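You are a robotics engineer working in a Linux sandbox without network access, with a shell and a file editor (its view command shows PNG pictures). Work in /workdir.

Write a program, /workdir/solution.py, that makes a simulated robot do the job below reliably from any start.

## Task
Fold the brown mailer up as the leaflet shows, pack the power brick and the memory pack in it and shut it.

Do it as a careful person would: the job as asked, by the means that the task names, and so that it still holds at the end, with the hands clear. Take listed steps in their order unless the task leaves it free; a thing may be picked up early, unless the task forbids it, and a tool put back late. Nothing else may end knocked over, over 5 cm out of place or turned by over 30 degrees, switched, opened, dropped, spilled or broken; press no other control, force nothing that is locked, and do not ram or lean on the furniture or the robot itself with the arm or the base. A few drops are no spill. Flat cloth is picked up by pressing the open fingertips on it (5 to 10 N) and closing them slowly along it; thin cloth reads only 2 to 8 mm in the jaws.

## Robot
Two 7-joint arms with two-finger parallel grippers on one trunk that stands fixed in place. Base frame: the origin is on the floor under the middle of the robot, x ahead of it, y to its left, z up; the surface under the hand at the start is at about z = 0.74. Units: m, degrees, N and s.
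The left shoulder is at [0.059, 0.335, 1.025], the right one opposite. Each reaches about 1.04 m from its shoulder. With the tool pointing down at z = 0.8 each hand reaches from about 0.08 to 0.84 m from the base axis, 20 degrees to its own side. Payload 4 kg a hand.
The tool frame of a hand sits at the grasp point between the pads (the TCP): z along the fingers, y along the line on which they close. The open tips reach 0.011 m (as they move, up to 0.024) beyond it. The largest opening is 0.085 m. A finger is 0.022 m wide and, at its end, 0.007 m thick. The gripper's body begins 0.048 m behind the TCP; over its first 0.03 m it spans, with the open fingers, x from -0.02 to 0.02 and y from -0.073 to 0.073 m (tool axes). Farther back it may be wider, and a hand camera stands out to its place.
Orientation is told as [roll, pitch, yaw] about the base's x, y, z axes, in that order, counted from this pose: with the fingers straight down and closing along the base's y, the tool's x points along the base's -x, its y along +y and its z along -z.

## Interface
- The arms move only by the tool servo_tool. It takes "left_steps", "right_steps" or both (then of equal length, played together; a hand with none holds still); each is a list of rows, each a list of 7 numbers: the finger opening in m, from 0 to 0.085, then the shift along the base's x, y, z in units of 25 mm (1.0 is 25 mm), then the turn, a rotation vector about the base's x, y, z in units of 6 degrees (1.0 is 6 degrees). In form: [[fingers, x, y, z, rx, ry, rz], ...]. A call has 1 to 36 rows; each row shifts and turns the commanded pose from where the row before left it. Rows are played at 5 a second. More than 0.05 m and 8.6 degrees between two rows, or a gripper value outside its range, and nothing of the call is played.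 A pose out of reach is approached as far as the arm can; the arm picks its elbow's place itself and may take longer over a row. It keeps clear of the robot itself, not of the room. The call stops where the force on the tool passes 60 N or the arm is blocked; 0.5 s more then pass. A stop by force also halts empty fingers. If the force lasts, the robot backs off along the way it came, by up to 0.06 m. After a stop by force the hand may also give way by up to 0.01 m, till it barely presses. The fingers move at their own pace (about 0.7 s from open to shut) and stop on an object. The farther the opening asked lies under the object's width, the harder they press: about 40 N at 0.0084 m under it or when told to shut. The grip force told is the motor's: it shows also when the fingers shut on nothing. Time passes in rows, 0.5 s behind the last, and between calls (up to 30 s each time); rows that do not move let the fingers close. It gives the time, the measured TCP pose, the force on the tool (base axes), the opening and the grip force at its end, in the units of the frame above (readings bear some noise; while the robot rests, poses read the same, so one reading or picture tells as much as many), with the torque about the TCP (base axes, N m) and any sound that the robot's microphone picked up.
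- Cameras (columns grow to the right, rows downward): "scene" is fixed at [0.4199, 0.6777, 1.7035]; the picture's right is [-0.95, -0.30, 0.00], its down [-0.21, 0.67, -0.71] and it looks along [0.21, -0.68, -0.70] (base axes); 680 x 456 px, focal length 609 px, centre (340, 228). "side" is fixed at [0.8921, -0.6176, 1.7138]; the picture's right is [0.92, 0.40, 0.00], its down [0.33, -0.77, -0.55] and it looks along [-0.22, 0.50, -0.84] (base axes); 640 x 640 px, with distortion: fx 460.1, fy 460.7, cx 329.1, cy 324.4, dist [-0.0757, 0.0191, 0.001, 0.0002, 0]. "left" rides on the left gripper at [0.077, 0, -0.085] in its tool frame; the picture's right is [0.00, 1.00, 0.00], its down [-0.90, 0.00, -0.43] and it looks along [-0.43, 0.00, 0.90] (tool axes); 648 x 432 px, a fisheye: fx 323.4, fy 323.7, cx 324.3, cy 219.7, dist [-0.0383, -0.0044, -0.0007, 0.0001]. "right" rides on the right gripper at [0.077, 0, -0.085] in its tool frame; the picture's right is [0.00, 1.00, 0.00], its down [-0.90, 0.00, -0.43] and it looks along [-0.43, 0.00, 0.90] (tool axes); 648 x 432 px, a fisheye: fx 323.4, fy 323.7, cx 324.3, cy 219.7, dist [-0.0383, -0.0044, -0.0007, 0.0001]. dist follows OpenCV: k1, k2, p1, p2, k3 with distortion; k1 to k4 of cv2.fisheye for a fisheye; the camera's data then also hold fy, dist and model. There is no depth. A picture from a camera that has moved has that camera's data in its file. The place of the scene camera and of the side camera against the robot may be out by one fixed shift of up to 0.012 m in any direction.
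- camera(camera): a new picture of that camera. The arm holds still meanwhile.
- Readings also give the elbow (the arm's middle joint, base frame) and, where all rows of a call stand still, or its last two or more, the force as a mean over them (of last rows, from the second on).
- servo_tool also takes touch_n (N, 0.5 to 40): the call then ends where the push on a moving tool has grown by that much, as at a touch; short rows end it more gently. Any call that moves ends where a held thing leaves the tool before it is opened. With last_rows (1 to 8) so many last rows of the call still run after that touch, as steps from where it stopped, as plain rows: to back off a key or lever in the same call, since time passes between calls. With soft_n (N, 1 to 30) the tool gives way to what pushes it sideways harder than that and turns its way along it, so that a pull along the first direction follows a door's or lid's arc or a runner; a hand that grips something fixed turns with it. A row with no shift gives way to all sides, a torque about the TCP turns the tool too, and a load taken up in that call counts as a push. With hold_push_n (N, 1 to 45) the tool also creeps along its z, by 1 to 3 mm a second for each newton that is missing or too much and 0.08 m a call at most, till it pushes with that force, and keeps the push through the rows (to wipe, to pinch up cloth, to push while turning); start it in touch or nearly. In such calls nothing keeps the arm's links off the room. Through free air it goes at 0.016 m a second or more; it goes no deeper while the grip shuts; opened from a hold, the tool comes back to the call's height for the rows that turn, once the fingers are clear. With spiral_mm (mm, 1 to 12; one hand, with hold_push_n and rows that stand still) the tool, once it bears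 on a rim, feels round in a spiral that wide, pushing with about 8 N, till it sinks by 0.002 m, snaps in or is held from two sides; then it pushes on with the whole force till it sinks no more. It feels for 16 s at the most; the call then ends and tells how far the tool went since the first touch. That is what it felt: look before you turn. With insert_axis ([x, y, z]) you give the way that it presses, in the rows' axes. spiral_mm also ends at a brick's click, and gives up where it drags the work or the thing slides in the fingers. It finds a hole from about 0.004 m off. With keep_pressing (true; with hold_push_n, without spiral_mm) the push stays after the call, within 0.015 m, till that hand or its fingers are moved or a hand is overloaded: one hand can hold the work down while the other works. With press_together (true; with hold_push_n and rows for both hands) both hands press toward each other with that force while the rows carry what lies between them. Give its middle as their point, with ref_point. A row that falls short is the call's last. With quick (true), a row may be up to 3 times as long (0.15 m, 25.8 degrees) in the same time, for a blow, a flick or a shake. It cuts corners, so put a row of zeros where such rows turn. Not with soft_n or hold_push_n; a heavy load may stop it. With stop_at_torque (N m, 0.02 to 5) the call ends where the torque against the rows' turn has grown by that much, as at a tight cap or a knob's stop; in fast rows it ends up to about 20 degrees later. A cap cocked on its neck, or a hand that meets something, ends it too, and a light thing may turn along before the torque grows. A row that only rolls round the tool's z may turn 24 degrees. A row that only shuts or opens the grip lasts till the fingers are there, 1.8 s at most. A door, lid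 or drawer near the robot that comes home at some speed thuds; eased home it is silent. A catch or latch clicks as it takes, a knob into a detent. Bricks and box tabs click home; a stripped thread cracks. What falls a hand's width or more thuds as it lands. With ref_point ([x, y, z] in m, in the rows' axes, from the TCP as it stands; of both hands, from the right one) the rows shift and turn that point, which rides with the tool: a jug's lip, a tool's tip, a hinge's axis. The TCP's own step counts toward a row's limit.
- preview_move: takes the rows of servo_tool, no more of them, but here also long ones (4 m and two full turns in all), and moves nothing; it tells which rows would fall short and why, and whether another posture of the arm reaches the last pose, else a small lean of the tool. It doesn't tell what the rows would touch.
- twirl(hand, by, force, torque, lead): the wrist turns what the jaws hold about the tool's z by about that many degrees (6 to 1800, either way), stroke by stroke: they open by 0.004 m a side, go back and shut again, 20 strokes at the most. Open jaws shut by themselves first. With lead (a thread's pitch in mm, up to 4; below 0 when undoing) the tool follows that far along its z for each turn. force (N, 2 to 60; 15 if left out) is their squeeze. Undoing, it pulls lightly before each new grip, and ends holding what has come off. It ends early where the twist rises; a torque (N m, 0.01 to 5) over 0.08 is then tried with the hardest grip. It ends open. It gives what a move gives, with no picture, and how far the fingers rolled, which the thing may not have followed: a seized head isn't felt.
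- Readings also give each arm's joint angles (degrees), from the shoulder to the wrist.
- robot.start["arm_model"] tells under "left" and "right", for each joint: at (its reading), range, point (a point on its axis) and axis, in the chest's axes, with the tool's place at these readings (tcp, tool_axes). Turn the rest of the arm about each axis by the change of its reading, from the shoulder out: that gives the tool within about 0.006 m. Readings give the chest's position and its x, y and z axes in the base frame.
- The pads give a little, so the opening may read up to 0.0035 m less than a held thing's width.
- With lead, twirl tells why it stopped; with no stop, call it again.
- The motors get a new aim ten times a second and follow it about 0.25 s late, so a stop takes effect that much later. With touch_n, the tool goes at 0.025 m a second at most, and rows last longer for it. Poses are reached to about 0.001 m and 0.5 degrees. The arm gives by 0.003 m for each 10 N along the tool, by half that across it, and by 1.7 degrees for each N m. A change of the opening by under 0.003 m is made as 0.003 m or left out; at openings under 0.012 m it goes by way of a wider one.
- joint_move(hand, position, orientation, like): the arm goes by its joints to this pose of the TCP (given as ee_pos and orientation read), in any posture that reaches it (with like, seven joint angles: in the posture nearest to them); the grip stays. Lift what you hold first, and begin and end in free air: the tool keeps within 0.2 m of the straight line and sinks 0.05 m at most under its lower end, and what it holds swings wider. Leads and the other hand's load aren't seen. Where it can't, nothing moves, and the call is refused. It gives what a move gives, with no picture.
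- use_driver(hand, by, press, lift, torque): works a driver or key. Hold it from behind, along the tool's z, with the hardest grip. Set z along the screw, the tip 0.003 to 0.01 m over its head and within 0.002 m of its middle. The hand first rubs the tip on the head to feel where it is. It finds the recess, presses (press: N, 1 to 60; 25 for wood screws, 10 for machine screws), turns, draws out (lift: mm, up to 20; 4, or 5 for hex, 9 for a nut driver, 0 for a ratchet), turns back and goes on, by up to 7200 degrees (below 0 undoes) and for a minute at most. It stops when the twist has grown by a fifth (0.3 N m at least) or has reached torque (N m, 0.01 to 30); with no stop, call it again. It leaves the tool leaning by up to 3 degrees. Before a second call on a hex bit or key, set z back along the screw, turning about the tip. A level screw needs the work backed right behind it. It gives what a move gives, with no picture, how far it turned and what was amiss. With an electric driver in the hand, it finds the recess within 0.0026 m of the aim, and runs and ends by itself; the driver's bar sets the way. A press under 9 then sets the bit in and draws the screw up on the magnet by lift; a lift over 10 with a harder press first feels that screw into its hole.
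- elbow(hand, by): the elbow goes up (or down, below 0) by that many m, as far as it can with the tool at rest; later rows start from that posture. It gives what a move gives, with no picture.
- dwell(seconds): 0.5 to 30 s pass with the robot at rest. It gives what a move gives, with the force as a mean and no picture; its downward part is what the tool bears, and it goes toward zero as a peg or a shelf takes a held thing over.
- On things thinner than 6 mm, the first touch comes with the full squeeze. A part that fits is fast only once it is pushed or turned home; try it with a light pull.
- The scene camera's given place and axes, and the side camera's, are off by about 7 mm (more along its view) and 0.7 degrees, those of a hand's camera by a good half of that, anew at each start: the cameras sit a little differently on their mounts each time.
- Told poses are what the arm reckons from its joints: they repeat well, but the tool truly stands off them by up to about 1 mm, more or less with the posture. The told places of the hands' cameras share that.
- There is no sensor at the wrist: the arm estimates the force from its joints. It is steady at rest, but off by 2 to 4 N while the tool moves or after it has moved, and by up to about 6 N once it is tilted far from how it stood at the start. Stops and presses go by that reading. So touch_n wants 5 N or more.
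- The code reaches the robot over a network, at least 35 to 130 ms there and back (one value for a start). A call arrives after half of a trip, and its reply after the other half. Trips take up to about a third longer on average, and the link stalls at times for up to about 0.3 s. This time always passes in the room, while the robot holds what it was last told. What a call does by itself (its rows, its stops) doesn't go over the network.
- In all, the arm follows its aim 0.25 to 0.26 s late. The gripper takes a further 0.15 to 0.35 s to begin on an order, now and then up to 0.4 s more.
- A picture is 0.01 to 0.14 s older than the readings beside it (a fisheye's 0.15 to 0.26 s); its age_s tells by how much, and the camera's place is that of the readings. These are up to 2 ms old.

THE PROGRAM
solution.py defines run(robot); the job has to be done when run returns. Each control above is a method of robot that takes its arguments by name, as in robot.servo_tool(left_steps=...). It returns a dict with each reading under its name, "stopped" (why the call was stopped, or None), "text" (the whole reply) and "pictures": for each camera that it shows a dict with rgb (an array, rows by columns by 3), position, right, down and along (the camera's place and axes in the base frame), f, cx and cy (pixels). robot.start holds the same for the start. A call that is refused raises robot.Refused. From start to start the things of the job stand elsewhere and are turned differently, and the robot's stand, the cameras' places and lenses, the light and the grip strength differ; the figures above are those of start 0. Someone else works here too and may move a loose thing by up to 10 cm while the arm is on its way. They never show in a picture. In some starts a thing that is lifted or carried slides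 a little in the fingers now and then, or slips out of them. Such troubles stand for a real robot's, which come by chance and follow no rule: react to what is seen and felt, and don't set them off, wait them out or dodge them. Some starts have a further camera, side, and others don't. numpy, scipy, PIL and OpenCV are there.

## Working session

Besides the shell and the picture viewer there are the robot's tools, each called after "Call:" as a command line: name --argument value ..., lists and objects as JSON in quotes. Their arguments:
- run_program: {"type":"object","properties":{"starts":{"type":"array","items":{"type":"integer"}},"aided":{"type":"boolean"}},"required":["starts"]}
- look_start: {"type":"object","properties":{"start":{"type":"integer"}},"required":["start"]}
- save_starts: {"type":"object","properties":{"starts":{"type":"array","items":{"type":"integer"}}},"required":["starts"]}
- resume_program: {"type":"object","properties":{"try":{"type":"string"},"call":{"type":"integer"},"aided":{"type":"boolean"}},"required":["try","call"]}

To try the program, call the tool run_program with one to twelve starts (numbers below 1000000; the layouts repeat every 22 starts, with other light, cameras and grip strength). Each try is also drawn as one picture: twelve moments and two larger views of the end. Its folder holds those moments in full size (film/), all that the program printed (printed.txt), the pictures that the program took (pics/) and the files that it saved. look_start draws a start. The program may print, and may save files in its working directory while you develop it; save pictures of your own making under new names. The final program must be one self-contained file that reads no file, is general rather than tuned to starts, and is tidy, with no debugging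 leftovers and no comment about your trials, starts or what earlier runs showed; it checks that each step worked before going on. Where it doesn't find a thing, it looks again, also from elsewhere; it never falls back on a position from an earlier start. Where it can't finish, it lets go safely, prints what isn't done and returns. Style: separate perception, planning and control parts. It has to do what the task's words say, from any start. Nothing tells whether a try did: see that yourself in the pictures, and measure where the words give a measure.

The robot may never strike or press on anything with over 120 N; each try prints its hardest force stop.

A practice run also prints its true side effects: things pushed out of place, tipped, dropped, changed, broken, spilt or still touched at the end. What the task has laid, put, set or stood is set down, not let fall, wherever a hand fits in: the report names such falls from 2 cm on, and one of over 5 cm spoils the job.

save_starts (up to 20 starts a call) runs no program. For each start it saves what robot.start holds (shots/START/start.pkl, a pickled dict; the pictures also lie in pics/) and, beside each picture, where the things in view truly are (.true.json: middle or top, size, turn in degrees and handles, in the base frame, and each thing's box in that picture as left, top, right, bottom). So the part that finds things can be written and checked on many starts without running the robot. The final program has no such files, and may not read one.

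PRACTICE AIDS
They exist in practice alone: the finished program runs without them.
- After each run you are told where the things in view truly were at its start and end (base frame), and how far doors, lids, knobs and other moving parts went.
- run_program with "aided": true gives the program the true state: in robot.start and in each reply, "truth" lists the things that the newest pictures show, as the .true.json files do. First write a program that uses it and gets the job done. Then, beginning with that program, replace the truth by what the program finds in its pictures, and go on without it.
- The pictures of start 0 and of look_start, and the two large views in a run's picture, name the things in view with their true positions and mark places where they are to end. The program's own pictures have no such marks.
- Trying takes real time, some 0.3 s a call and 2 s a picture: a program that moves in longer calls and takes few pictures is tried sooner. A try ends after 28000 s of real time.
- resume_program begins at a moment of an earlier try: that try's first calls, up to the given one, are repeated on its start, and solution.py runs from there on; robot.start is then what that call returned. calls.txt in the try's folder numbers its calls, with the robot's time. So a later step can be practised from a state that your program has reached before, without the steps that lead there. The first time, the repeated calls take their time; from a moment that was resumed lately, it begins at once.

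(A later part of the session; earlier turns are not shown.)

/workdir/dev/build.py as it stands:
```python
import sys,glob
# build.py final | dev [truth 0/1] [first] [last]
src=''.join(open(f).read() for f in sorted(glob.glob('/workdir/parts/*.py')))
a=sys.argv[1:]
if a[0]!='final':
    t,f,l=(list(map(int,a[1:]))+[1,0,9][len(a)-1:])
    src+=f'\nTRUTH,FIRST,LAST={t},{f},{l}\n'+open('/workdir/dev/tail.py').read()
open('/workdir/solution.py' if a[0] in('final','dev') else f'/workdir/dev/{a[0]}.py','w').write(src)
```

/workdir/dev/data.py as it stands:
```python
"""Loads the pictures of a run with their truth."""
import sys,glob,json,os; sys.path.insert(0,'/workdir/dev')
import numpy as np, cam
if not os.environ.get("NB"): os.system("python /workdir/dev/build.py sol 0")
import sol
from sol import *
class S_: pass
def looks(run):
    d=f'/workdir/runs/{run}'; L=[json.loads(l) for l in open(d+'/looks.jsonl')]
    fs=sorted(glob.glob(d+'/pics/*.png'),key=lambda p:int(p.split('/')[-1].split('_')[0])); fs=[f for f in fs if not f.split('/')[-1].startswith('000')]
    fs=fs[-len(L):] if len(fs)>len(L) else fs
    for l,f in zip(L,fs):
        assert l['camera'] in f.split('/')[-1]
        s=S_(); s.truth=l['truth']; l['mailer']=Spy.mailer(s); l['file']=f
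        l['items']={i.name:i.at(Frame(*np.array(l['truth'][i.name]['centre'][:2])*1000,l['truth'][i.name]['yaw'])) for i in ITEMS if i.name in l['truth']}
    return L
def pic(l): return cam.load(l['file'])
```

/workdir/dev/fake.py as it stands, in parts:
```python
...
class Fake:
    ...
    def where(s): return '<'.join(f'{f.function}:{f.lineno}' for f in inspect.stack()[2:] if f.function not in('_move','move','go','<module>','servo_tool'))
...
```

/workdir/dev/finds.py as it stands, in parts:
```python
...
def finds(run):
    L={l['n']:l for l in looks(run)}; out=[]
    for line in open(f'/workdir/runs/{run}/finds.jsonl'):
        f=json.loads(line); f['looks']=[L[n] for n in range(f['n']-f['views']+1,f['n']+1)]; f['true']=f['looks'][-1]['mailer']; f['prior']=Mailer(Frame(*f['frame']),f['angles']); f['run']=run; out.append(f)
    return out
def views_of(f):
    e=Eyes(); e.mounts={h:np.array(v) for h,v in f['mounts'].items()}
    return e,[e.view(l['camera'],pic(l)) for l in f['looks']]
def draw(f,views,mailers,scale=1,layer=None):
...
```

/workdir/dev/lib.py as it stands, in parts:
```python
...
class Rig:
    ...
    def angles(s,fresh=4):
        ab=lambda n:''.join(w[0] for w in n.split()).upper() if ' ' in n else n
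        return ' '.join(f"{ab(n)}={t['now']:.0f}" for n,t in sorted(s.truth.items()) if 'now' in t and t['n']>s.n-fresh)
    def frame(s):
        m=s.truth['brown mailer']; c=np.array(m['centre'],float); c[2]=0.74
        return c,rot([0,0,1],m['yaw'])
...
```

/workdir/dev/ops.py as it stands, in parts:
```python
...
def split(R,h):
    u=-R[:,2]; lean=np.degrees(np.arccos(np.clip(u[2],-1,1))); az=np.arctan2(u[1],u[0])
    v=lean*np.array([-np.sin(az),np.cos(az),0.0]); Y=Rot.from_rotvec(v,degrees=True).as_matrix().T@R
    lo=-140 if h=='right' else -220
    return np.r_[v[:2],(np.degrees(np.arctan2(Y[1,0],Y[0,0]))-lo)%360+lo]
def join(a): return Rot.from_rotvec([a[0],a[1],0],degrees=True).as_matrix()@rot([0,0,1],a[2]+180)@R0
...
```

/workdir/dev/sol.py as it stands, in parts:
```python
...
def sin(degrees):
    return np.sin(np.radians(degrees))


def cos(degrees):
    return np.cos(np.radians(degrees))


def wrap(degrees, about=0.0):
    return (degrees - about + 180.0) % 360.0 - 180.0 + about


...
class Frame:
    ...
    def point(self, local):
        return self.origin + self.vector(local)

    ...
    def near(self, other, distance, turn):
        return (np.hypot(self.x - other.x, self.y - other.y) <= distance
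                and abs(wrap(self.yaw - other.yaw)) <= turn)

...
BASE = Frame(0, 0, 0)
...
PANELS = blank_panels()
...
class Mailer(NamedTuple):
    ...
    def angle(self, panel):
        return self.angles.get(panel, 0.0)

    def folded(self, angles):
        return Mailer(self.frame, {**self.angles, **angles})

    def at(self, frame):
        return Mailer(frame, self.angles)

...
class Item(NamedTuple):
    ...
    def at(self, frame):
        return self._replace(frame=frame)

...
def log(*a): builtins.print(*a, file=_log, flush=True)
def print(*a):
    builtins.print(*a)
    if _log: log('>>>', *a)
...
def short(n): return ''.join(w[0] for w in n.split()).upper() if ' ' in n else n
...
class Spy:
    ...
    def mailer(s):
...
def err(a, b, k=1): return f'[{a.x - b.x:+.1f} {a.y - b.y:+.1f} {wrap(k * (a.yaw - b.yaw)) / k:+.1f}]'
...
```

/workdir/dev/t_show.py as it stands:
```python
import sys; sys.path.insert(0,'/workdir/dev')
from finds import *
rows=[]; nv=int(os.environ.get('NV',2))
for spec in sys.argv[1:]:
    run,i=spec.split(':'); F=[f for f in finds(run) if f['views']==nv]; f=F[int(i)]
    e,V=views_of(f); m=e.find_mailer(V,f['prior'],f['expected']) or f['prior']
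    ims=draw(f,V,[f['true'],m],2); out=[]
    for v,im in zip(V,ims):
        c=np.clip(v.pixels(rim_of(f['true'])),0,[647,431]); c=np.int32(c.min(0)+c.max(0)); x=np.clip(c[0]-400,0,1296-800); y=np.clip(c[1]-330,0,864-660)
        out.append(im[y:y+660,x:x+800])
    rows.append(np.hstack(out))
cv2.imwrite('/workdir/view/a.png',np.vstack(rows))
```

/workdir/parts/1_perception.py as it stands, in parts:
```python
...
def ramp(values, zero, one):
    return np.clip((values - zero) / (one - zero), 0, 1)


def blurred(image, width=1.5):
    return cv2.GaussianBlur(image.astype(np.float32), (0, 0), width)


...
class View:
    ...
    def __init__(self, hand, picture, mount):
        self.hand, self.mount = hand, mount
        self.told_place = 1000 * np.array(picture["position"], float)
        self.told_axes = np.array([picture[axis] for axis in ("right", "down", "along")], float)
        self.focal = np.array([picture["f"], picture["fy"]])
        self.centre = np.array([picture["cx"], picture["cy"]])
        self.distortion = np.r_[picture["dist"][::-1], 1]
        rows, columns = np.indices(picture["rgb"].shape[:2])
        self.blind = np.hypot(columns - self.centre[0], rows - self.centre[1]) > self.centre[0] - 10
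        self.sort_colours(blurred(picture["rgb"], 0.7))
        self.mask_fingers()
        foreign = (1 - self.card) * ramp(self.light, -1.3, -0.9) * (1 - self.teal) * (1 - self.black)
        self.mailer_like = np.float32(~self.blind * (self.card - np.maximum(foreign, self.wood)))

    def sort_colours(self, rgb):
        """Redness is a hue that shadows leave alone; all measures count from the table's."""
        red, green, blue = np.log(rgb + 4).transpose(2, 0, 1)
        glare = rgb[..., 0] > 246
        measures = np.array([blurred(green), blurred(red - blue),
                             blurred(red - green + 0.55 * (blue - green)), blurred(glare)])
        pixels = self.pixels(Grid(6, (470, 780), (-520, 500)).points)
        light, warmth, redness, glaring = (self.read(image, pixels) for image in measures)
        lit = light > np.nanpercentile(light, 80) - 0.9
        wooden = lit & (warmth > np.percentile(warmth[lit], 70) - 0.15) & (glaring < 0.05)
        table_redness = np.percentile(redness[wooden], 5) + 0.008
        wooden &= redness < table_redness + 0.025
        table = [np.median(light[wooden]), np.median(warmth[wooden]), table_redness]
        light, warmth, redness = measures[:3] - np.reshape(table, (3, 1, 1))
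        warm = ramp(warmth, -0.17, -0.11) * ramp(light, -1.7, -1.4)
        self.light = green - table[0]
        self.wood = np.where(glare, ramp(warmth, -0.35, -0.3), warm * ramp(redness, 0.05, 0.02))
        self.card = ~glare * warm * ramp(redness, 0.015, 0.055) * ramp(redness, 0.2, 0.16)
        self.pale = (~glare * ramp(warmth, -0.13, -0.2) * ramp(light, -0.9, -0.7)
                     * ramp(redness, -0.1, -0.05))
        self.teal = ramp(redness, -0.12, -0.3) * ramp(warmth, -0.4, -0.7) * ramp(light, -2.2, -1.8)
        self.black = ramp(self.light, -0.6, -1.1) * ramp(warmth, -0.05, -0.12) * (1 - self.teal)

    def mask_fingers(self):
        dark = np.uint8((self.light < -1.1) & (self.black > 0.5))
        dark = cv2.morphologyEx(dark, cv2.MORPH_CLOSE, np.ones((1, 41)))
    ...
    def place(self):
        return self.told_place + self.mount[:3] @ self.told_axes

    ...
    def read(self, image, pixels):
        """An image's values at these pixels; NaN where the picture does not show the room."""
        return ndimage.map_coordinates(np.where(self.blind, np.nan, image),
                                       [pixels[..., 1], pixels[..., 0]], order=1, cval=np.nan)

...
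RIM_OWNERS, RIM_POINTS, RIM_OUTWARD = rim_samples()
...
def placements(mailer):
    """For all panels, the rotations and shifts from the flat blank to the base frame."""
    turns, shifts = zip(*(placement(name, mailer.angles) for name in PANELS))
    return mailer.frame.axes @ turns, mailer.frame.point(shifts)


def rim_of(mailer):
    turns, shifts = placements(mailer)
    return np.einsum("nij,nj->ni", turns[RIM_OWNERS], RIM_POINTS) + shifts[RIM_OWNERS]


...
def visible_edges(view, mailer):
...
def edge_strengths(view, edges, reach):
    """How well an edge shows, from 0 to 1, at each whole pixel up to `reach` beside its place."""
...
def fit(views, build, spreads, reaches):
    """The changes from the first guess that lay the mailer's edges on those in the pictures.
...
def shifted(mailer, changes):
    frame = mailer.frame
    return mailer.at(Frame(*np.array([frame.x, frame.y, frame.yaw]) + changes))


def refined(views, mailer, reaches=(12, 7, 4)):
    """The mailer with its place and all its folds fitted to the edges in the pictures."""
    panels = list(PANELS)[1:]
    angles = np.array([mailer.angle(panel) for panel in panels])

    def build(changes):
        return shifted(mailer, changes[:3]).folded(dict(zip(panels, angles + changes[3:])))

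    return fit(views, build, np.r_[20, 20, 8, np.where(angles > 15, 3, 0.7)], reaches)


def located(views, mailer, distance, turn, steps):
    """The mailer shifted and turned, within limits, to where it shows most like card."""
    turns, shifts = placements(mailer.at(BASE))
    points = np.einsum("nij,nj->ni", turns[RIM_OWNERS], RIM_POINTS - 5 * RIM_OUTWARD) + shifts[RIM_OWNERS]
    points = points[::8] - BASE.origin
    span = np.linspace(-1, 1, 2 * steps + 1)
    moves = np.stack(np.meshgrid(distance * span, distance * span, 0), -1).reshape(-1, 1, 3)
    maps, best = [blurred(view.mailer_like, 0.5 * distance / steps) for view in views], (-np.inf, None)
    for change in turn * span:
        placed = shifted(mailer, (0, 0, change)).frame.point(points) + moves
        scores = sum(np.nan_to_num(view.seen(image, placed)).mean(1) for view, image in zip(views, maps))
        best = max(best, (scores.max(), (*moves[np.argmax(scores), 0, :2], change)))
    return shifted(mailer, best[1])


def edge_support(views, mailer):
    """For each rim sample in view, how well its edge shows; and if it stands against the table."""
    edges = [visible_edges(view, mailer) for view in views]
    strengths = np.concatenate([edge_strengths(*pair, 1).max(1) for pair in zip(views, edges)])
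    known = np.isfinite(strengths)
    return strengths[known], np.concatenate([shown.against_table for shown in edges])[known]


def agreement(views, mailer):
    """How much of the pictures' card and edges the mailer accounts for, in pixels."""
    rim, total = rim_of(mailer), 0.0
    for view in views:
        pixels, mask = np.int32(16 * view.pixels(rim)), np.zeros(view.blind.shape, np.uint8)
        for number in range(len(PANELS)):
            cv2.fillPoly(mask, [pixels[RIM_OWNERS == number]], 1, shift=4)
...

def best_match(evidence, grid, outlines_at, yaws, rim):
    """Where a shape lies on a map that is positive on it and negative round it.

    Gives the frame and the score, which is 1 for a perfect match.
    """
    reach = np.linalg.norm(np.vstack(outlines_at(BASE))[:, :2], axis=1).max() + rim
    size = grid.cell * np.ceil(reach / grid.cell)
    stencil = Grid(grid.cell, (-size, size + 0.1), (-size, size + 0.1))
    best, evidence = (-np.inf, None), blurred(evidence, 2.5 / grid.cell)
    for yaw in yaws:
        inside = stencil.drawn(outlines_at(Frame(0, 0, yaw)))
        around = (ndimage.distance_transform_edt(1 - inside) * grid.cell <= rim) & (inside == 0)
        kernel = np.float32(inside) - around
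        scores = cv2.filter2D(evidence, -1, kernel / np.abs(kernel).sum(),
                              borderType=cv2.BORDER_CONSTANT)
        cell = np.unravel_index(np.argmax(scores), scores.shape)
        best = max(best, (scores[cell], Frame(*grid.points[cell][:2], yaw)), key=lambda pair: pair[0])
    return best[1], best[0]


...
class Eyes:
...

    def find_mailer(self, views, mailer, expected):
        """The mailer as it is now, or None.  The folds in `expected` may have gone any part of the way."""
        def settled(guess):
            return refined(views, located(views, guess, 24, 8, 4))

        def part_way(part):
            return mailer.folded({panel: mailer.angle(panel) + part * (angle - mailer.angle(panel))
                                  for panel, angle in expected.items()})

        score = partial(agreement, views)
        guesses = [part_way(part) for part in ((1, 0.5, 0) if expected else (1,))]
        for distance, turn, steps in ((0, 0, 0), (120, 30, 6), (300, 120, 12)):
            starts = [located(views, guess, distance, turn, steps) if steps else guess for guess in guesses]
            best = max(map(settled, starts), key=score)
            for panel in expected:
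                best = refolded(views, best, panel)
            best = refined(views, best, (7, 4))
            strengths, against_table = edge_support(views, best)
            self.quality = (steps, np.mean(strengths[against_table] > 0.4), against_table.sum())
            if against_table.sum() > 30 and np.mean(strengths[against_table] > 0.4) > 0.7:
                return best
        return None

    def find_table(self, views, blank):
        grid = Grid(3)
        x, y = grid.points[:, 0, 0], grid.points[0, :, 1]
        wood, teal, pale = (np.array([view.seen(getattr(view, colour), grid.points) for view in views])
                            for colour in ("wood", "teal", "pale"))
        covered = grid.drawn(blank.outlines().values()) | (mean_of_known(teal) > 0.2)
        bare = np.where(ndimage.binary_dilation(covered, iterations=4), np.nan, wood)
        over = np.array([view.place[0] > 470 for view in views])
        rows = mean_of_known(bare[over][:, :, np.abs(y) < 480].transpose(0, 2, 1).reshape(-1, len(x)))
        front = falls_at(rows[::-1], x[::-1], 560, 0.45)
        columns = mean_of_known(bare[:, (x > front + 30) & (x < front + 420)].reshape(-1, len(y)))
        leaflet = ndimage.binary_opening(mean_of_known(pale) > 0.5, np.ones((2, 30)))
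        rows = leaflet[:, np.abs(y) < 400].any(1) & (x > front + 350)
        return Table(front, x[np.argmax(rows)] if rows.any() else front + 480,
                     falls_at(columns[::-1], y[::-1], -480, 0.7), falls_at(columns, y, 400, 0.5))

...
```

```bash
cd /workdir && cat > dev/t_find2.py <<'EOF'
"""Wrong priors, and folds that did not happen."""
import sys,time; sys.path.insert(0,'/workdir/dev')
from finds import *
rng=np.random.default_rng(1); mode=sys.argv[1]
for run in sys.argv[2:]:
    F=[f for f in finds(run) if f['views']==(1 if mode=='one' else 2)]; print(run); worst=1
    for i,f in enumerate(F):
        t=f['true']; prior,exp=f['prior'],f['expected']
        if mode=='undone':
            if i+1>=len(F) or not F[i+1]['expected']: continue
            prior,exp=t,F[i+1]['expected']
        elif mode!='one':
            if not exp and i%3: continue
            a=rng.uniform(0,360); r,w=(rng.uniform(30,110),25) if mode=='moved' else (rng.uniform(100,250),90)
            prior=shifted(prior,(r*cos(a),r*sin(a),rng.uniform(-w,w)))
        e,V=views_of(f); t0=time.time(); m=e.find_mailer(V,prior,exp)
        if m is None: print(i,'NONE',e.quality); continue
        d=np.hypot(m.frame.x-t.frame.x,m.frame.y-t.frame.y); A={k:m.angle(k)-v for k,v in t.angles.items() if k[-3:]!="top" and not ("ear" in k and (v<-5 or t.angle(k.split()[0]+" top")>60))}
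        worst=min(worst,e.quality[1])
        if d>3.2 or abs(wrap(m.frame.yaw-t.frame.yaw))>1.2 or max(map(abs,A.values()))>7 or e.quality[1]<0.8:
            print(f' {i}',' '.join(map(short,exp)),'prior',err(prior.frame,t.frame),'err',err(m.frame,t.frame),' '.join(f'{short(k)}{t.angle(k):.0f}{v:+.0f}' for k,v in A.items() if abs(v)>4),'q',e.quality[0],f'{e.quality[1]:.2f}',e.quality[2],f'{time.time()-t0:.1f}s')
EOF
export NB=1 OMP_NUM_THREADS=1; (python dev/t_find2.py undone 054_start0 054_start6 054_start10 052_start3; python dev/t_find2.py one 054_start0 054_start6 054_start10 052_start3 054_start4 052_start9) > /tmp/a.txt 2>&1 & (python dev/t_find2.py moved 054_start0 054_start10 052_start3; python dev/t_find2.py far 054_start6) > /tmp/b.txt 2>&1; wait; cat /tmp/a.txt; echo; cat /tmp/b.txt
```

```text
054_start0
054_start6
054_start10
052_start3
054_start0
054_start6
 2  prior [-0.3 +0.2 -0.5] err [+0.5 -1.2 -0.0]  q 0 0.80 254 0.4s
 3  prior [-0.2 +0.2 -0.3] err [+2.1 +0.8 -1.2]  q 0 0.75 292 0.4s
054_start10
1 NONE (12, np.float64(0.13865546218487396), np.int64(238))
052_start3
 1  prior [-0.1 -0.0 -0.3] err [+2.4 +0.5 -0.2]  q 0 0.79 271 0.4s
054_start4
1 NONE (12, np.float64(0.1087866108786611), np.int64(239))
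3 NONE (12, np.float64(0.04128440366972477), np.int64(218))
 5  prior [+0.3 +0.0 +0.3] err [-0.5 +2.0 -0.4] RO90+7 q 0 0.86 161 0.4s
 7  prior [-0.0 +0.0 +0.2] err [+0.7 +4.3 -1.9] LO90+5 RO90+9 q 0 0.93 160 0.4s
 8  prior [-0.4 +0.0 +0.4] err [+4.9 +4.3 -1.8] front91-5 LO90+4 RO90+10 q 0 0.80 173 0.4s
052_start9
1 NONE (12, np.float64(0.14468085106382977), np.int64(235))

054_start0
054_start10
 7 back prior [-4.4 +31.6 +7.1] err [-1.4 -2.2 -0.2]  q 0 0.76 484 2.2s
 12 RO front prior [+50.7 -41.0 +4.5] err [+3.7 -1.9 +0.9] front79-4 q 0 0.74 541 3.4s
 23 LW prior [+50.3 +1.5 -3.9] err [-0.4 -1.0 -0.1] front91+17 q 0 0.83 372 2.2s
 25 lid flap prior [-12.7 -81.3 -3.4] err [-0.2 -0.6 -0.3] lid91+8 LO90+6 q 6 1.00 300 6.1s
052_start3
 21 lid flap prior [-92.7 -3.5 -10.2] err [-1.5 -0.1 +0.1] lid91+8 LO90+5 q 6 0.97 300 6.4s
054_start6
21 NONE (12, np.float64(0.42485549132947975), np.int64(346))
 28 lid flap prior [+40.1 +105.0 +63.9] err [-0.7 -1.4 +179.5] lid91+16 q 12 0.95 304 7.8s
```

```bash
cd /workdir && NV=1 python dev/t_show.py 054_start10:1 054_start4:3 && python -c "
import cv2,numpy as np
a=cv2.imread('/workdir/view/a.png'); cv2.imwrite('/workdir/view/a.png',np.hstack([a[:660],a[660:]]))"
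```

```text
(no output)
```

View /workdir/view/a.png

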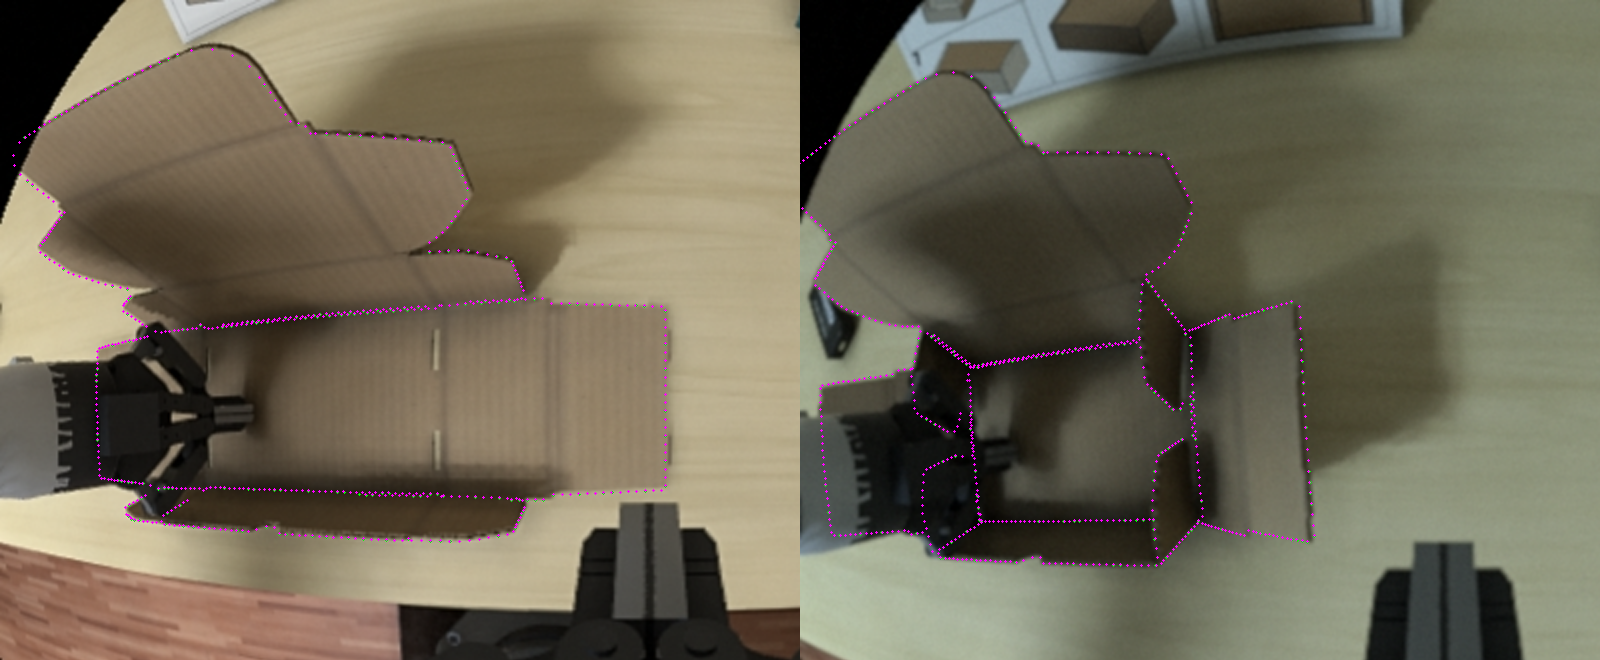

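```bash
cd /workdir && cat > /tmp/t.py <<'EOF'
import sys; sys.path.insert(0,'/workdir/dev')
from finds import *
ims=[]
for run,i in (('054_start10',1),('054_start4',3),('052_start9',1)):
    f=[f for f in finds(run) if f['views']==1][i]; e,V=views_of(f)
    s,a=edge_support(V,f['true']); print(np.mean(s[a]>0.4), err(located(V,f['prior'],24,8,4).frame,f['true'].frame))
    ims+=draw(f,V,[],layer=lambda v:0.5+0.5*v.mailer_like)
cv2.imwrite('/workdir/view/a.png',np.hstack(ims))
EOF
python /tmp/t.py
```

```text
0.8438661710037175 [+18.2 +18.0 -6.0]
0.8477366255144033 [+18.1 +23.9 -8.0]
0.8686131386861314 [+16.8 +18.4 -6.0]
```

View /workdir/view/a.png

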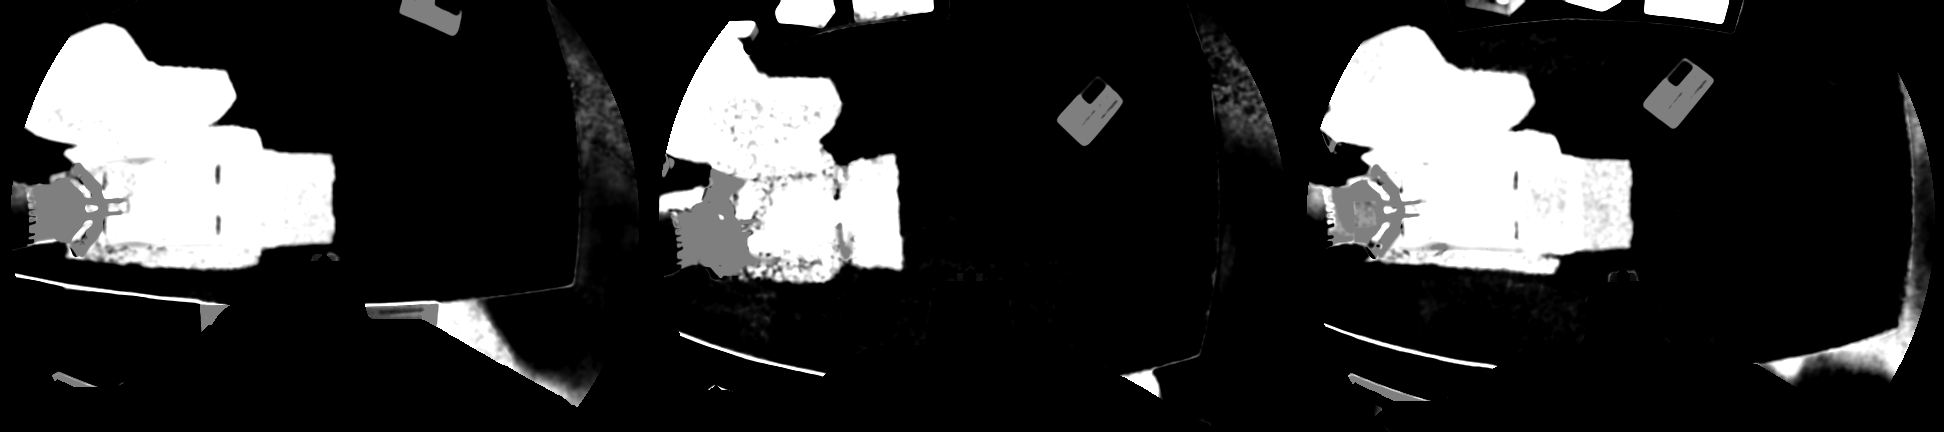

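```bash
cd /workdir && python - <<'EOF'
p='parts/1_perception.py'; s=open(p).read()
a=s.index('def refined('); b=s.index('def best_match(')
s=s[:a]+'''def refined(views, mailer, reaches=(12, 7, 4)):
    """The mailer with its place and all its folds fitted to the edges in the pictures."""
    panels = list(PANELS)[1:]
    angles = np.array([mailer.angle(panel) for panel in panels])

    def build(changes):
        return shifted(mailer, changes[:3]).folded(dict(zip(panels, angles + changes[3:])))

    return fit(views, build, np.r_[20, 20, 8, np.where(angles > 15, 3, 0.7)], reaches)


def edge_support(views, mailer):
    """For each rim sample in view, how well its edge shows, and if it stands against the table."""
    edges = [visible_edges(view, mailer) for view in views]
    strengths = np.concatenate([edge_strengths(*pair, 1).max(1) for pair in zip(views, edges)])
    known = np.isfinite(strengths)
    return strengths[known], np.concatenate([shown.against_table for shown in edges])[known]


def outline_shown(views, mailer):
    """The part of the mailer's outline that the pictures show in its place."""
    strengths, against_table = edge_support(views, mailer)
    return np.sum(strengths[against_table] > 0.4) / max(against_table.sum(), 60)


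def card_covered(views, mailer):
    """How many more pixels of card than of other things lie within the mailer's outline."""
    rim, total = rim_of(mailer), 0.0
    for view in views:
        pixels, mask = np.int32(16 * view.pixels(rim)), np.zeros(view.blind.shape, np.uint8)
        for number in range(len(PANELS)):
            cv2.fillPoly(mask, [pixels[RIM_OWNERS == number]], 1, shift=4)
        total += np.sum((view.card - view.foreign)[(mask > 0) & ~view.blind])
    return total


def agreement(views, mailer):
    return card_covered(views, mailer) + 20 * np.sum(edge_support(views, mailer)[0] - 0.35)


def refolded(views, mailer, panel):
    """The mailer with one fold set to the angle that agrees best; one that is hidden stays."""
    trials = [mailer] + [mailer.folded({panel: angle}) for angle in range(0, 111, 6)]
    return max(trials, key=lambda trial: agreement(views, trial)
               - 8 * abs(trial.angle(panel) - mailer.angle(panel)))


def located(views, mailer, distance, turn, steps):
    """The mailer shifted and turned, within limits, to where the pictures show card."""
    points = rim_of(mailer.at(BASE), RIM_POINTS - 5 * RIM_OUTWARD)[::8] - BASE.origin
    span = np.linspace(-1, 1, 2 * steps + 1)
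    moves = np.stack(np.meshgrid(distance * span, distance * span, 0), -1).reshape(-1, 1, 3)
    maps = [blurred(1 - 2 * view.foreign, 0.5 * distance / steps) for view in views]
    candidates = []
    for change in turn * span:
        placed = shifted(mailer, (0, 0, change)).frame.point(points) + moves
        scores = sum(np.nan_to_num(view.seen(image, placed), nan=0.5).mean(1)
                     for view, image in zip(views, maps))
        candidates.append(shifted(mailer, (*moves[np.argmax(scores), 0, :2], change)))
    return max(candidates, key=partial(card_covered, views))


'''+s[b:]
s=s.replace('''def rim_of(mailer):
    turns, shifts = placements(mailer)
    return np.einsum("nij,nj->ni", turns[RIM_OWNERS], RIM_POINTS) + shifts[RIM_OWNERS]''','''def rim_of(mailer, points=RIM_POINTS):
    turns, shifts = placements(mailer)
    return np.einsum("nij,nj->ni", turns[RIM_OWNERS], points) + shifts[RIM_OWNERS]''')
s=s.replace('''        foreign = (1 - self.card) * ramp(self.light, -1.3, -0.9) * (1 - self.teal) * (1 - self.black)
        self.mailer_like = np.float32(~self.blind * (self.card - np.maximum(foreign, self.wood)))
''','')
s=s.replace('''ramp(warmth, -0.05, -0.12) * (1 - self.teal)
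''','''ramp(warmth, -0.05, -0.12) * (1 - self.teal)
        others = (1 - self.card) * (1 - self.teal) * (1 - self.black) * ramp(self.light, -1.3, -0.9)
        self.foreign = np.maximum(self.wood, others)
''')
a=s.index('    def find_mailer('); b=s.index('    def find_table(')
s=s[:a]+'''    def find_mailer(self, views, mailer, expected):
        """The mailer as it is now, or None; the folds in `expected` may have gone part of the way."""
        def part_way(part):
            return mailer.folded({panel: np.interp(part, (0, 1), (mailer.angle(panel), angle))
                                  for panel, angle in expected.items()})

        guesses = [part_way(part) for part in ((1, 0.5, 0) if expected else (1,))]
        for search in ((120, 30, 6), (300, 120, 12)):
            moved = [located(views, located(views, guess, *search), 24, 8, 4) for guess in guesses]
            best = max((refined(views, start) for start in guesses + moved),
                       key=partial(agreement, views))
            for panel in expected:
                best = refolded(views, best, panel)
            best = refined(views, best, (7, 4))
            self.quality = (search[2] - 6, outline_shown(views, best), 0)
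            if outline_shown(views, best) > 0.62:
                return best
        return None

    def unmoved(self, views, mailer):
        seen = fit(views, partial(shifted, mailer), (10, 10, 4), (8, 4))
        self.quality = (err(seen.frame, mailer.frame), outline_shown(views, seen), 0)
        return seen.frame.near(mailer.frame, 7, 3) and outline_shown(views, seen) > 0.5

'''+s[b:]
open(p,'w').write(s)
p='dev/t_find2.py'; s=open(p).read()
s=s.replace("        e,V=views_of(f); t0","""        if mode=='one':
            e,V=views_of(f); o=[]
            for ch in ((0,0,0),(15,0,0),(0,-15,0),(40,40,10)):
                ok=e.unmoved(V,shifted(t,ch)); o.append(f'{int(ok)} {e.quality[0] if not any(ch) else ""} {e.quality[1]:.2f}')
            print(i,' | '.join(o)); continue
        e,V=views_of(f); t0""")
open(p,'w').write(s)
EOF
python dev/build.py sol 0; export NB=1 OMP_NUM_THREADS=1; (python dev/t_find2.py undone 054_start10 052_start3; python dev/t_find2.py one 054_start6 054_start10 054_start4) > /tmp/a.txt 2>&1 & (python dev/t_find2.py moved 054_start10 052_start3; python dev/t_find2.py far 054_start6) > /tmp/b.txt 2>&1; wait; cat /tmp/a.txt; echo; cat /tmp/b.txt
```

```text
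054_start10
052_start3
054_start6
0 1 [-1.4 -1.3 -0.3] 0.90 | 0  0.90 | 0  0.90 | 0  0.13
1 1 [-1.0 -3.1 -0.1] 0.85 | 0  0.37 | 0  0.85 | 0  0.15
2 1 [-0.2 -1.0 -0.1] 0.80 | 0  0.17 | 0  0.79 | 0  0.06
3 1 [-0.7 -1.9 -0.1] 0.84 | 0  0.12 | 0  0.80 | 0  0.04
4 1 [-1.5 -1.1 +0.0] 0.90 | 0  0.10 | 0  0.80 | 0  0.03
5 1 [-0.8 -1.2 -0.0] 0.91 | 0  0.25 | 0  0.88 | 0  0.07
6 1 [-0.6 -1.3 +0.3] 0.93 | 0  0.28 | 0  0.94 | 0  0.04
7 1 [-0.6 -1.5 -0.3] 0.87 | 0  0.20 | 0  0.77 | 0  0.07
8 1 [-1.5 -0.9 +0.3] 0.89 | 0  0.23 | 0  0.85 | 0  0.06
054_start10
0 1 [-0.3 -2.8 +0.1] 0.87 | 0  0.87 | 0  0.87 | 0  0.11
1 1 [+0.6 -3.1 +0.1] 0.82 | 0  0.29 | 0  0.82 | 0  0.13
2 1 [-0.2 -0.1 -0.1] 0.83 | 0  0.21 | 0  0.83 | 0  0.05
3 1 [+0.7 -2.8 -0.0] 0.87 | 0  0.31 | 0  0.84 | 0  0.08
4 1 [-0.7 -0.7 +0.2] 0.89 | 0  0.10 | 0  0.71 | 0  0.02
5 1 [+0.6 -1.6 +0.1] 0.97 | 0  0.36 | 0  0.96 | 0  0.08
6 1 [+0.3 -0.5 +0.4] 0.95 | 0  0.31 | 0  0.95 | 0  0.06
7 1 [+0.9 -2.1 -0.6] 0.98 | 0  0.42 | 0  0.97 | 0  0.09
8 1 [+0.3 -1.4 +0.1] 0.97 | 0  0.31 | 0  0.96 | 0  0.10
054_start4
0 1 [-0.7 +1.4 -0.2] 0.86 | 0  0.86 | 0  0.86 | 0  0.11
1 1 [-0.8 +0.6 -0.1] 0.81 | 0  0.24 | 0  0.82 | 0  0.14
2 1 [-1.2 +1.4 -0.5] 0.82 | 0  0.16 | 0  0.81 | 0  0.06
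3 1 [-0.6 +0.6 +0.1] 0.86 | 0  0.16 | 0  0.62 | 0  0.02
4 1 [-1.4 +1.6 -0.2] 0.88 | 0  0.12 | 1  0.52 | 0  0.02
5 1 [-1.1 +1.4 -0.4] 0.83 | 0  0.24 | 0  0.76 | 0  0.07
6 1 [-1.0 +0.7 -0.1] 0.91 | 0  0.26 | 0  0.44 | 0  0.01
7 1 [-1.0 +1.7 -0.7] 0.81 | 0  0.23 | 0  0.57 | 0  0.03
8 1 [-0.3 +2.2 -0.6] 0.75 | 0  0.28 | 0  0.54 | 0  0.06
9 1 [-0.3 +1.9 -0.3] 0.80 | 0  0.42 | 0  0.67 | 0  0.01
10 1 [-0.1 +1.7 -0.6] 0.84 | 0  0.33 | 0  0.72 | 0  0.03

054_start10
 7 back prior [-44.5 +83.1 -10.0] err [-1.4 -2.2 -0.2]  q 0 0.76 0 2.7s
052_start3
054_start6
 25 RW prior [-176.3 -10.9 +45.5] err [-305.2 -261.7 -2.4]  q 6 0.72 0 6.4s
26 NONE (6, np.float64(0.6132075471698113), 0)
 27 flap prior [+29.7 -125.6 +54.4] err [+4.8 -0.9 +3.3]  q 0 0.64 0 2.4s
 28 lid flap prior [+40.1 +105.0 +63.9] err [+347.5 -166.5 +5.9]  q 6 0.65 0 7.4s
```

```bash
cd /workdir && python - <<'EOF'
p='parts/1_perception.py'; s=open(p).read()
s=s.replace('''    maps = [blurred(1 - 2 * view.foreign, 0.5 * distance / steps) for view in views]''','''    maps = [blurred(view.card - 3 * view.foreign, 0.3 * distance / steps) for view in views]''')
s=s.replace("nan=0.5).mean(1)","nan=-0.3).mean(1)")
s=s.replace('''            self.quality = (search[2] - 6, outline_shown(views, best), 0)
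            if outline_shown(views, best) > 0.62:''','''            self.quality = (search[2] - 6, outline_shown(views, best), round(card_covered(views, best)))
            if outline_shown(views, best) > 0.68 and card_covered(views, best) > 15000:''')
open(p,'w').write(s)
EOF
python dev/build.py sol 0; export NB=1 OMP_NUM_THREADS=1; (python dev/t_find2.py far 054_start10 052_start3 ) > /tmp/a.txt 2>&1 & (python dev/t_find2.py far 054_start6;  V=1 python dev/t_find.py 054_start4:4,5,6,7,8,-4,-3,-2,-1 054_start10:-4,-3,-2,-1) > /tmp/b.txt 2>&1; wait; cat /tmp/a.txt; echo; cat /tmp/b.txt
```

```text
054_start10
 7 back prior [-104.6 +192.9 -35.6] err [-1.4 -2.2 -0.2]  q 6 0.76 63670 8.5s
 18  prior [+173.8 +44.1 -7.3] err [-0.3 -1.0 -0.1] front91+8 q 0 0.85 36005 1.0s
 25 lid flap prior [+29.7 -125.3 +54.4] err [-0.2 -0.5 -0.3] lid91+8 LO90+6 q 0 1.00 30168 3.8s
052_start3

054_start6
 27 flap prior [+29.7 -125.6 +54.4] err [+2.9 -0.4 +2.1]  q 0 0.77 23519 3.0s
 28 lid flap prior [+40.1 +105.0 +63.9] err [-1.9 -1.0 -0.4] lid91+8 q 6 0.97 29854 9.2s
054_start4
 4  prior [-1.6 -0.4 +0.2] err [-1.9 +1.1 -0.4]  q 0 0.96 98462 1.0s
 5 back prior [-0.5 +2.6 +0.3] err [-1.9 +0.7 -0.1]  q 0 0.90 74148 3.4s
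 6  prior [+0.0 -1.0 +0.0] err [-1.1 +1.0 -0.1]  q 0 0.95 96950 0.9s
 7 RBE RFE prior [+0.0 +0.0 +0.0] err [-0.8 +1.1 -0.2]  q 0 0.95 98574 3.4s
 8 LBE LFE prior [+1.7 -1.0 -2.0] err [-0.7 +0.9 -0.7]  q 0 0.94 95024 4.1s
 22 flap prior [+0.0 +0.0 +0.0] err [-0.2 +1.6 -0.7]  q 0 0.86 21981 3.4s
 23 lid flap prior [-0.3 +0.0 +0.0] err [-0.5 +1.7 -0.7] LI87+3 q 0 0.79 20924 4.0s
 24 lid flap prior [+0.0 +0.0 +0.0] err [-0.3 +1.6 -0.7]  q 0 0.88 21782 4.6s
 25 lid flap prior [+0.0 +0.0 +0.0] err [-1.0 +1.3 -0.8]  q 0 0.85 21422 4.3s
054_start10
 22 RW prior [+0.0 -0.3 +0.0] err [+0.3 -0.8 +0.0] LT93+3 q 0 0.97 30121 3.7s
 23 LW prior [-0.7 -0.3 +0.0] err [-0.1 -1.1 -0.1] LW92+6 LT93+4 q 0 0.97 30132 3.4s
 24 flap prior [-0.3 +0.3 +0.0] err [-0.2 -0.4 -0.2] flap61-3 LT93+3 q 0 0.96 25903 3.4s
 25 lid flap prior [+0.0 +0.0 +0.0] err [-0.3 -0.5 -0.3] lid91+8 q 0 1.00 30316 4.4s
```

```bash
cd /workdir && cat > dev/t_items.py <<'EOF'
import sys,json,glob,numpy as np
for run in sorted(sum([glob.glob(f'/workdir/runs/{a}*') for a in sys.argv[1:]],[])):
    try: L=[json.loads(l) for l in open(run+'/looks.jsonl')]
    except Exception: continue
    tags={}; tag=''
    for l in open(run+'/log.txt'):
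        if l.startswith('== '): tag=l.split()[1][5:]
        if l.startswith('['): tags[int(l[1:l.index(']')])]=tag
    print(run.split('/')[-1]); last={}
    for l in L:
        m=l['truth']['brown mailer']; c,s=np.cos(np.radians(m['yaw'])),np.sin(np.radians(m['yaw']))
        for n in ('power brick','memory pack'):
            t=l['truth'].get(n)
            if not t: continue
            p=np.r_[np.array(t['centre'])*1000,t['yaw']]
            if n in last and np.abs(p-last[n])[:2].max()>4:
                d=p[:2]-np.array(m['centre'][:2])*1000; k=max([k for k in tags if k<=l['n']],default=0)
                print('  ',l['n'],tags.get(k),n[:6],np.round(last[n]).astype(int).tolist(),'->',np.round(p).astype(int).tolist(),t.get('tilt') or '','box',(round(c*d[0]+s*d[1]),round(-s*d[0]+c*d[1])))
            last[n]=p
EOF
python dev/t_items.py 052 054 | cut -c1-130
```

```text
052_start0
   39 parking power  [768, 203, 752, 158] -> [771, 227, 752, 152]  box (-332, 195)
   54 parking power  [771, 227, 752, 152] -> [823, 358, 752, -133]  box (-460, 253)
052_start1
   40 parking power  [713, 189, 752, -178] -> [725, 360, 752, 47]  box (-366, 279)
   308 packing memory [787, -255, 749, 170] -> [557, 29, 752, -180]  box (15, 4)
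   316 nudge memory [557, 29, 752, -180] -> [560, -10, 752, -176]  box (54, 7)
   335 packing power  [725, 360, 752, 47] -> [559, 59, 755, 0]  box (-15, 6)
052_start3
   40 parking power  [456, 141, 752, 47] -> [724, 356, 752, -133]  box (-104, 577)
   290 packing memory [679, -468, 749, -20] -> [554, 26, 752, 1]  box (15, 4)
   298 nudge memory [554, 26, 752, 1] -> [557, -12, 752, 5]  box (53, 6)
   317 packing power  [724, 356, 752, -133] -> [555, 57, 755, -179]  box (-16, 5)
052_start9
   40 parking memory [629, -267, 749, 5] -> [695, -267, 749, 141]  box (315, 178)
   54 parking power  [637, 251, 752, -157] -> [695, 343, 752, 45]  box (-276, 326)
   296 packing memory [695, -267, 749, 141] -> [558, 25, 752, -179]  box (16, 6)
   304 nudge memory [558, 25, 752, -179] -> [561, -13, 752, -174]  box (54, 8)
   321 packing power  [695, 343, 752, 45] -> [501, 202, 752, -10]  box (-162, -48)
   331 packing power  [501, 202, 752, -10] -> [498, 195, 752, -14]  box (-146, -81)
   331 packing memory [561, -13, 752, -174] -> [569, -12, 752, 179]  box (54, 8)
   341 packing memory [569, -12, 752, 179] -> [572, -19, 752, 180]  box (53, 7)
   354 packing power  [498, 195, 752, -14] -> [547, 235, 752, 176]  box (-197, -47)
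   369 packing power  [547, 235, 752, 176] -> [579, 49, 755, -5]  box (-16, 4)
054_start0
   41 parking power  [768, 203, 752, 158] -> [824, 358, 752, -133]  box (-460, 254)
   281 packing memory [815, -488, 749, 138] -> [572, 27, 752, -178]  box (16, 5)
   289 nudge memory [572, 27, 752, -178] -> [573, -12, 752, -177]  box (55, 5)
   308 packing power  [824, 358, 752, -133] -> [571, 59, 755, -179]  box (-16, 4)
054_start10
   40 parking power  [668, 404, 752, -75] -> [663, 587, 752, -113]  box (468, -385)
   343 drawing_near memory [831, -333, 749, 69] -> [695, -338, 749, 90]  box (403, 135)
   358 packing memory [695, -338, 749, 90] -> [557, 47, 752, -179]  box (16, 4)
   366 nudge memory [557, 47, 752, -179] -> [559, 8, 752, -177]  box (55, 5)
   385 packing power  [663, 587, 752, -113] -> [557, 78, 755, -179]  box (-15, 4)
054_start4
   36 parking memory [586, -292, 749, 71] -> [592, -311, 749, 66]  box (-32, 513)
   50 parking memory [592, -311, 749, 66] -> [694, -307, 749, 138]  box (-134, 507)
   377 packing memory [694, -307, 749, 138] -> [560, 103, 752, -177]  box (16, 4)
   385 nudge memory [560, 103, 752, -177] -> [564, 66, 752, -173]  box (53, 6)
   404 packing power  [679, 453, 752, 41] -> [558, 135, 755, 3]  box (-16, 4)
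054_start6
   40 parking memory [569, -351, 749, 84] -> [695, -348, 749, 134]  box (221, 388)
   62 parking power  [699, 312, 752, 176] -> [637, 310, 752, -174]  box (-306, -10)
   73 parking power  [637, 310, 752, -174] -> [634, 324, 752, 158]  box (-317, -20)
   87 parking power  [634, 324, 752, 158] -> [695, 342, 752, 45]  box (-364, 22)
   388 packing memory [695, -348, 749, 134] -> [556, 53, 752, -178]  box (15, 3)
   396 nudge memory [556, 53, 752, -178] -> [560, 15, 752, -173]  box (53, 6)
   426 packing power  [694, 341, 752, 45] -> [556, 83, 755, 2]  box (-15, 5)
```

```bash
cd /workdir && cat dev/dry.py; cat dev/seg.sh; bash dev/seg.sh 054_start6 plan_packing 3 | cut -c1-170 | head -50
```

```text
"""Dry run of the whole job on a kinematic stand-in."""
import sys; sys.path.insert(0,'/workdir/dev')
from data import *
import sol, model as MM, pickle, time
from builtins import print
from fake import Fake
import fake
SAM={n:MM.samples(p.outline,8) for n,p in PANELS.items()}
def cloud(m):
    T,S=placements(m); return np.vstack([SAM[n]@T[i].T+S[i] for i,n in enumerate(PANELS)]),np.concatenate([[n]*len(SAM[n]) for n in PANELS])
def hh(a,b):
    o=[]
    for k,B in MM.boxes(a.opening).items():
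        G=np.stack(np.meshgrid(*[np.linspace(x,y,max(2,int((y-x)/12)+1)) for x,y in B]),-1).reshape(-1,3); o.append((k,G))
    names=np.concatenate([[k]*len(G) for k,G in o]); P=(np.vstack([G for k,G in o])@a.attitude.T+a.point-b.point)@b.attitude; best=(1e9,'')
    for k,B in MM.boxes(b.opening).items():
        d=MM.sdf(B,P); best=min(best,(d.min(),names[d.argmin()]+'/'+k))
    return round(best[0]),best[1]
def dry(k,verbose=False):
    tr={}
    for c in ('scene','side','left','right'):
        for t in json.load(open(f'/workdir/shots/{k}/pics/000_{c}.true.json'))['things']: tr[t['name']]=t
    fr=lambda n:Frame(*np.array(tr[n]['centre'][:2])*1000,tr[n]['yaw'])
    W=S_(); W.m=Mailer(fr('brown mailer'),{}); W.items={i.name:i.at(fr(i.name)) for i in ITEMS}; W.tag='survey'; notes={}; seq=[]
    robot=Fake(k,verbose=False); job=Job(robot); A=job.arms
    class E:
        view=lambda s,h,p:None
        find_blank=lambda s,*a:W.m
        calibrate=find_blank
        find_table=lambda s,*a:Table(*TABLES[str(k)])
        def find_mailer(s,v,m,e): W.m=m.folded(e); return W.m
        def find_item(s,v,i,m): return W.items[i.name]
    job.eyes=E(); robot.elbow=lambda **k:(seq.append('ELBOW'),setattr(A,'wall',A.wall-20),robot.dwell(seconds=1))[2]; A.check_grips=lambda:None; A.press=lambda h,p:A.move(move(h,p))
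    W.free=True; mv=A.move; W.cloud=None
    def note(key,val,text):
        if key not in notes or val<notes[key][0]: notes[key]=(val,text)
    def checked(step,*a):
        rows,_=rows_of(step,A.aims,{h:A.heading(h) for h in HANDS}); n=len(next(iter(rows.values())))
        P,names=cloud(W.m)
        for i in range(0,n):
            ps={h:rows[h][i] if h in rows else A.aims[h] for h in HANDS}
            if np.linalg.norm(ps['left'].point-ps['right'].point)<330 and i%2==0:
                d,txt=hh(ps['left'],ps['right'])
                if d<33: note((W.tag,'hands'),d,txt+f" row{i}/{n} "+' '.join(str(np.round(W.m.frame.local(ps[h].point)).astype(int)) for h in HANDS))
            for h in rows:
                p=ps[h]; B=MM.boxes(p.opening)
                if step.travel and W.free:
                    Q=(P-p.point)@p.attitude; near=np.linalg.norm(Q-[0,0,-100],axis=1)<230
                    for b in B if near.any() else ():
                        d=MM.sdf(B[b],Q[near])
                        if d.min()<12 and not(b.startswith(('pad','dist')) and i>n-4): note((W.tag,h,'card'),round(d.min()),f'{b} {names[near][d.argmin()]} row{i}/{n}')
                for it in W.items.values():
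                    if it.name in W.tag or job.packed(it) if job.mailer else True: continue
                    Q=(np.vstack([np.linspace(it.corners(z),np.roll(it.corners(z),1,0),6).reshape(-1,3) for z in (0,it.height)])-p.point)@p.attitude
                    if np.linalg.norm(Q,axis=1).min()<300:
                        d=min(MM.sdf(b,Q).min() for b in B.values())
                        if d<15: note((W.tag,h,it.name),round(d),'')
        n0=len(robot.issues); mv(step,*a)
        for t in robot.issues[n0:]:
            w=t.split()
            if float(w[2])>1 or float(w[4].split('(')[0])<3 or float(w[10])<0.12: note((W.tag,w[0],'arm'),-float(w[2]),' '.join(w[1:20])[:95])
        if not step.travel: W.free=W.tag.split()[0] in('plan_packing','plan_parking','plan_nudge','plan_stroke')
    A.move=checked; co=job.carry_out; tp=A.take_posture
    def posture(h,q): seq.append('J'+h[0]); tp(h,q)
    A.take_posture=posture
    pl=A.play
    def play(step):
        pl(step)
        if isinstance(step,Press): W.free=True
    A.play=play
    def carry_out(plan,subject,again):
        kw=getattr(plan,'keywords',{}); name=getattr(plan,'func',plan).__name__.replace('<lambda>','plan_stroke'); W.free=True
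        W.tag=name+' '+kw.get('hand','')+(subject.name if isinstance(subject,Item) else ''); m=min(x[1] for x in job.postures_for(plan(subject)).values())
        seq.append(W.tag[5:].strip().replace('power ','').replace(' pack','')+(f'({m:.0f})' if m<35 else ''))
        co(plan,subject,again); it=subject
        if name=='plan_parking': W.items[it.name]=it.at(kw['place']); seq[-1]+=f"→{kw['place'].x:.0f},{kw['place'].y:.0f}"
        if name=='plan_drawing_near': a=azimuth(hand_for(it),it.frame); W.items[it.name]=it.at(Frame(it.frame.x-130*cos(a),it.frame.y-130*sin(a),it.frame.yaw))
        if name in('plan_packing','plan_nudge'):
            it=it if name=='plan_packing' else plan.args[0]; W.items[it.name]=it.at(Frame(*W.m.frame.point((kw['x'],4,0))[:2],W.m.frame.yaw+90))
    job.carry_out=carry_out; lk=job.look
    def look(e=None): W.m=job.mailer.folded(e or {}); W.free=True; W.tag='after '+W.tag; return lk(e)
    job.look=look
    try:
        for i,(name,stage) in enumerate(job.stages()):
            stage()
            if i==int(os.environ.get('UPTO',99)): break
    except Trouble as t: seq.append(f'TROUBLE {t}')
    print(k,f'{robot.t:.0f}s',' | '.join(seq if verbose else [s for s in seq if '(' in s or s[0] in 'JT' or s.split()[0] in('stroke','parking','drawing_near')]))
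    for key,v in notes.items(): print('    ',key,*v)
if __name__=='__main__':
    for a in sys.argv[1:]: dry(int(a),len(sys.argv)==2)
#!/bin/bash
# seg.sh RUN PATTERN [N] : the log of the N-th plan that matches
awk -v pat="$2" -v want="${3:-1}" '/^== /{f=0; if($0~pat){n++; if(n==want) f=1}} f' /workdir/runs/$1/log.txt | sed -e 's/ e-\?[0-9]* / /g' -e 's/servo //' -e 's/ [0-9]*s / /' -e 's/; the commanded.*//' -e 's/ | $//' | cut -c1-170
== plan_packing {'x': -16, 'heading': 180, 'lean': 18} {'left': (None, 83), 'right': (None, 91)}
[413] L24(-266,148,127) f[-1,0,-1] g80
  item power brick [0.694, 0.341, 0.752] 45.0  ERR [-1.5 -0.5 +0.0] [0.81 0.51] 
[415] L5(-265,150,17) f[-1,0,-1] g80 | (552.4,67.9,-88.0)
[416] L5(-267,152,8) f[-1,0,-1] g42
[417] L5(-268,152,117) f[-1,0,-3] g42 | (552.3,68.0,-88.0)
[418] L1(-299,152,119) f[-1,-1,-4] g42
[419] L17(-16,0,83) f[-1,-1,-2] g42 | (552.3,67.9,-88.1)
[420] L4(-16,3,20) f[-2,0,-2] g42 | (552.4,68.0,-88.1)
[421] L3(-15,4,11) f[-2,0,-2] g42
[422] L5(-15,3,12) f[-2,0,-1] g49
[423] L6(-16,-37,135) f[0,-1,-2] g49 | (552.3,67.9,-88.1)
[424] L32(-234,-41,270) f[-1,0,-2] g0 | (552.3,68.0,-88.0)
[425] R4(226,-56,270) f[0,-1,1] g0
  look (552.3,68.0,-88.0) front=90 back=89 LFE=90 LBE=90 LO=90 LT=93 LI=86 RFE=90 RBE=90 RO=90 RT=90 RI=89
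  item power brick [0.556, 0.083, 0.755] 2.0  ERR [-2.5 -2.5 +2.0] [0.43 0.25] 
##### folding the lid's wings real 949s
```

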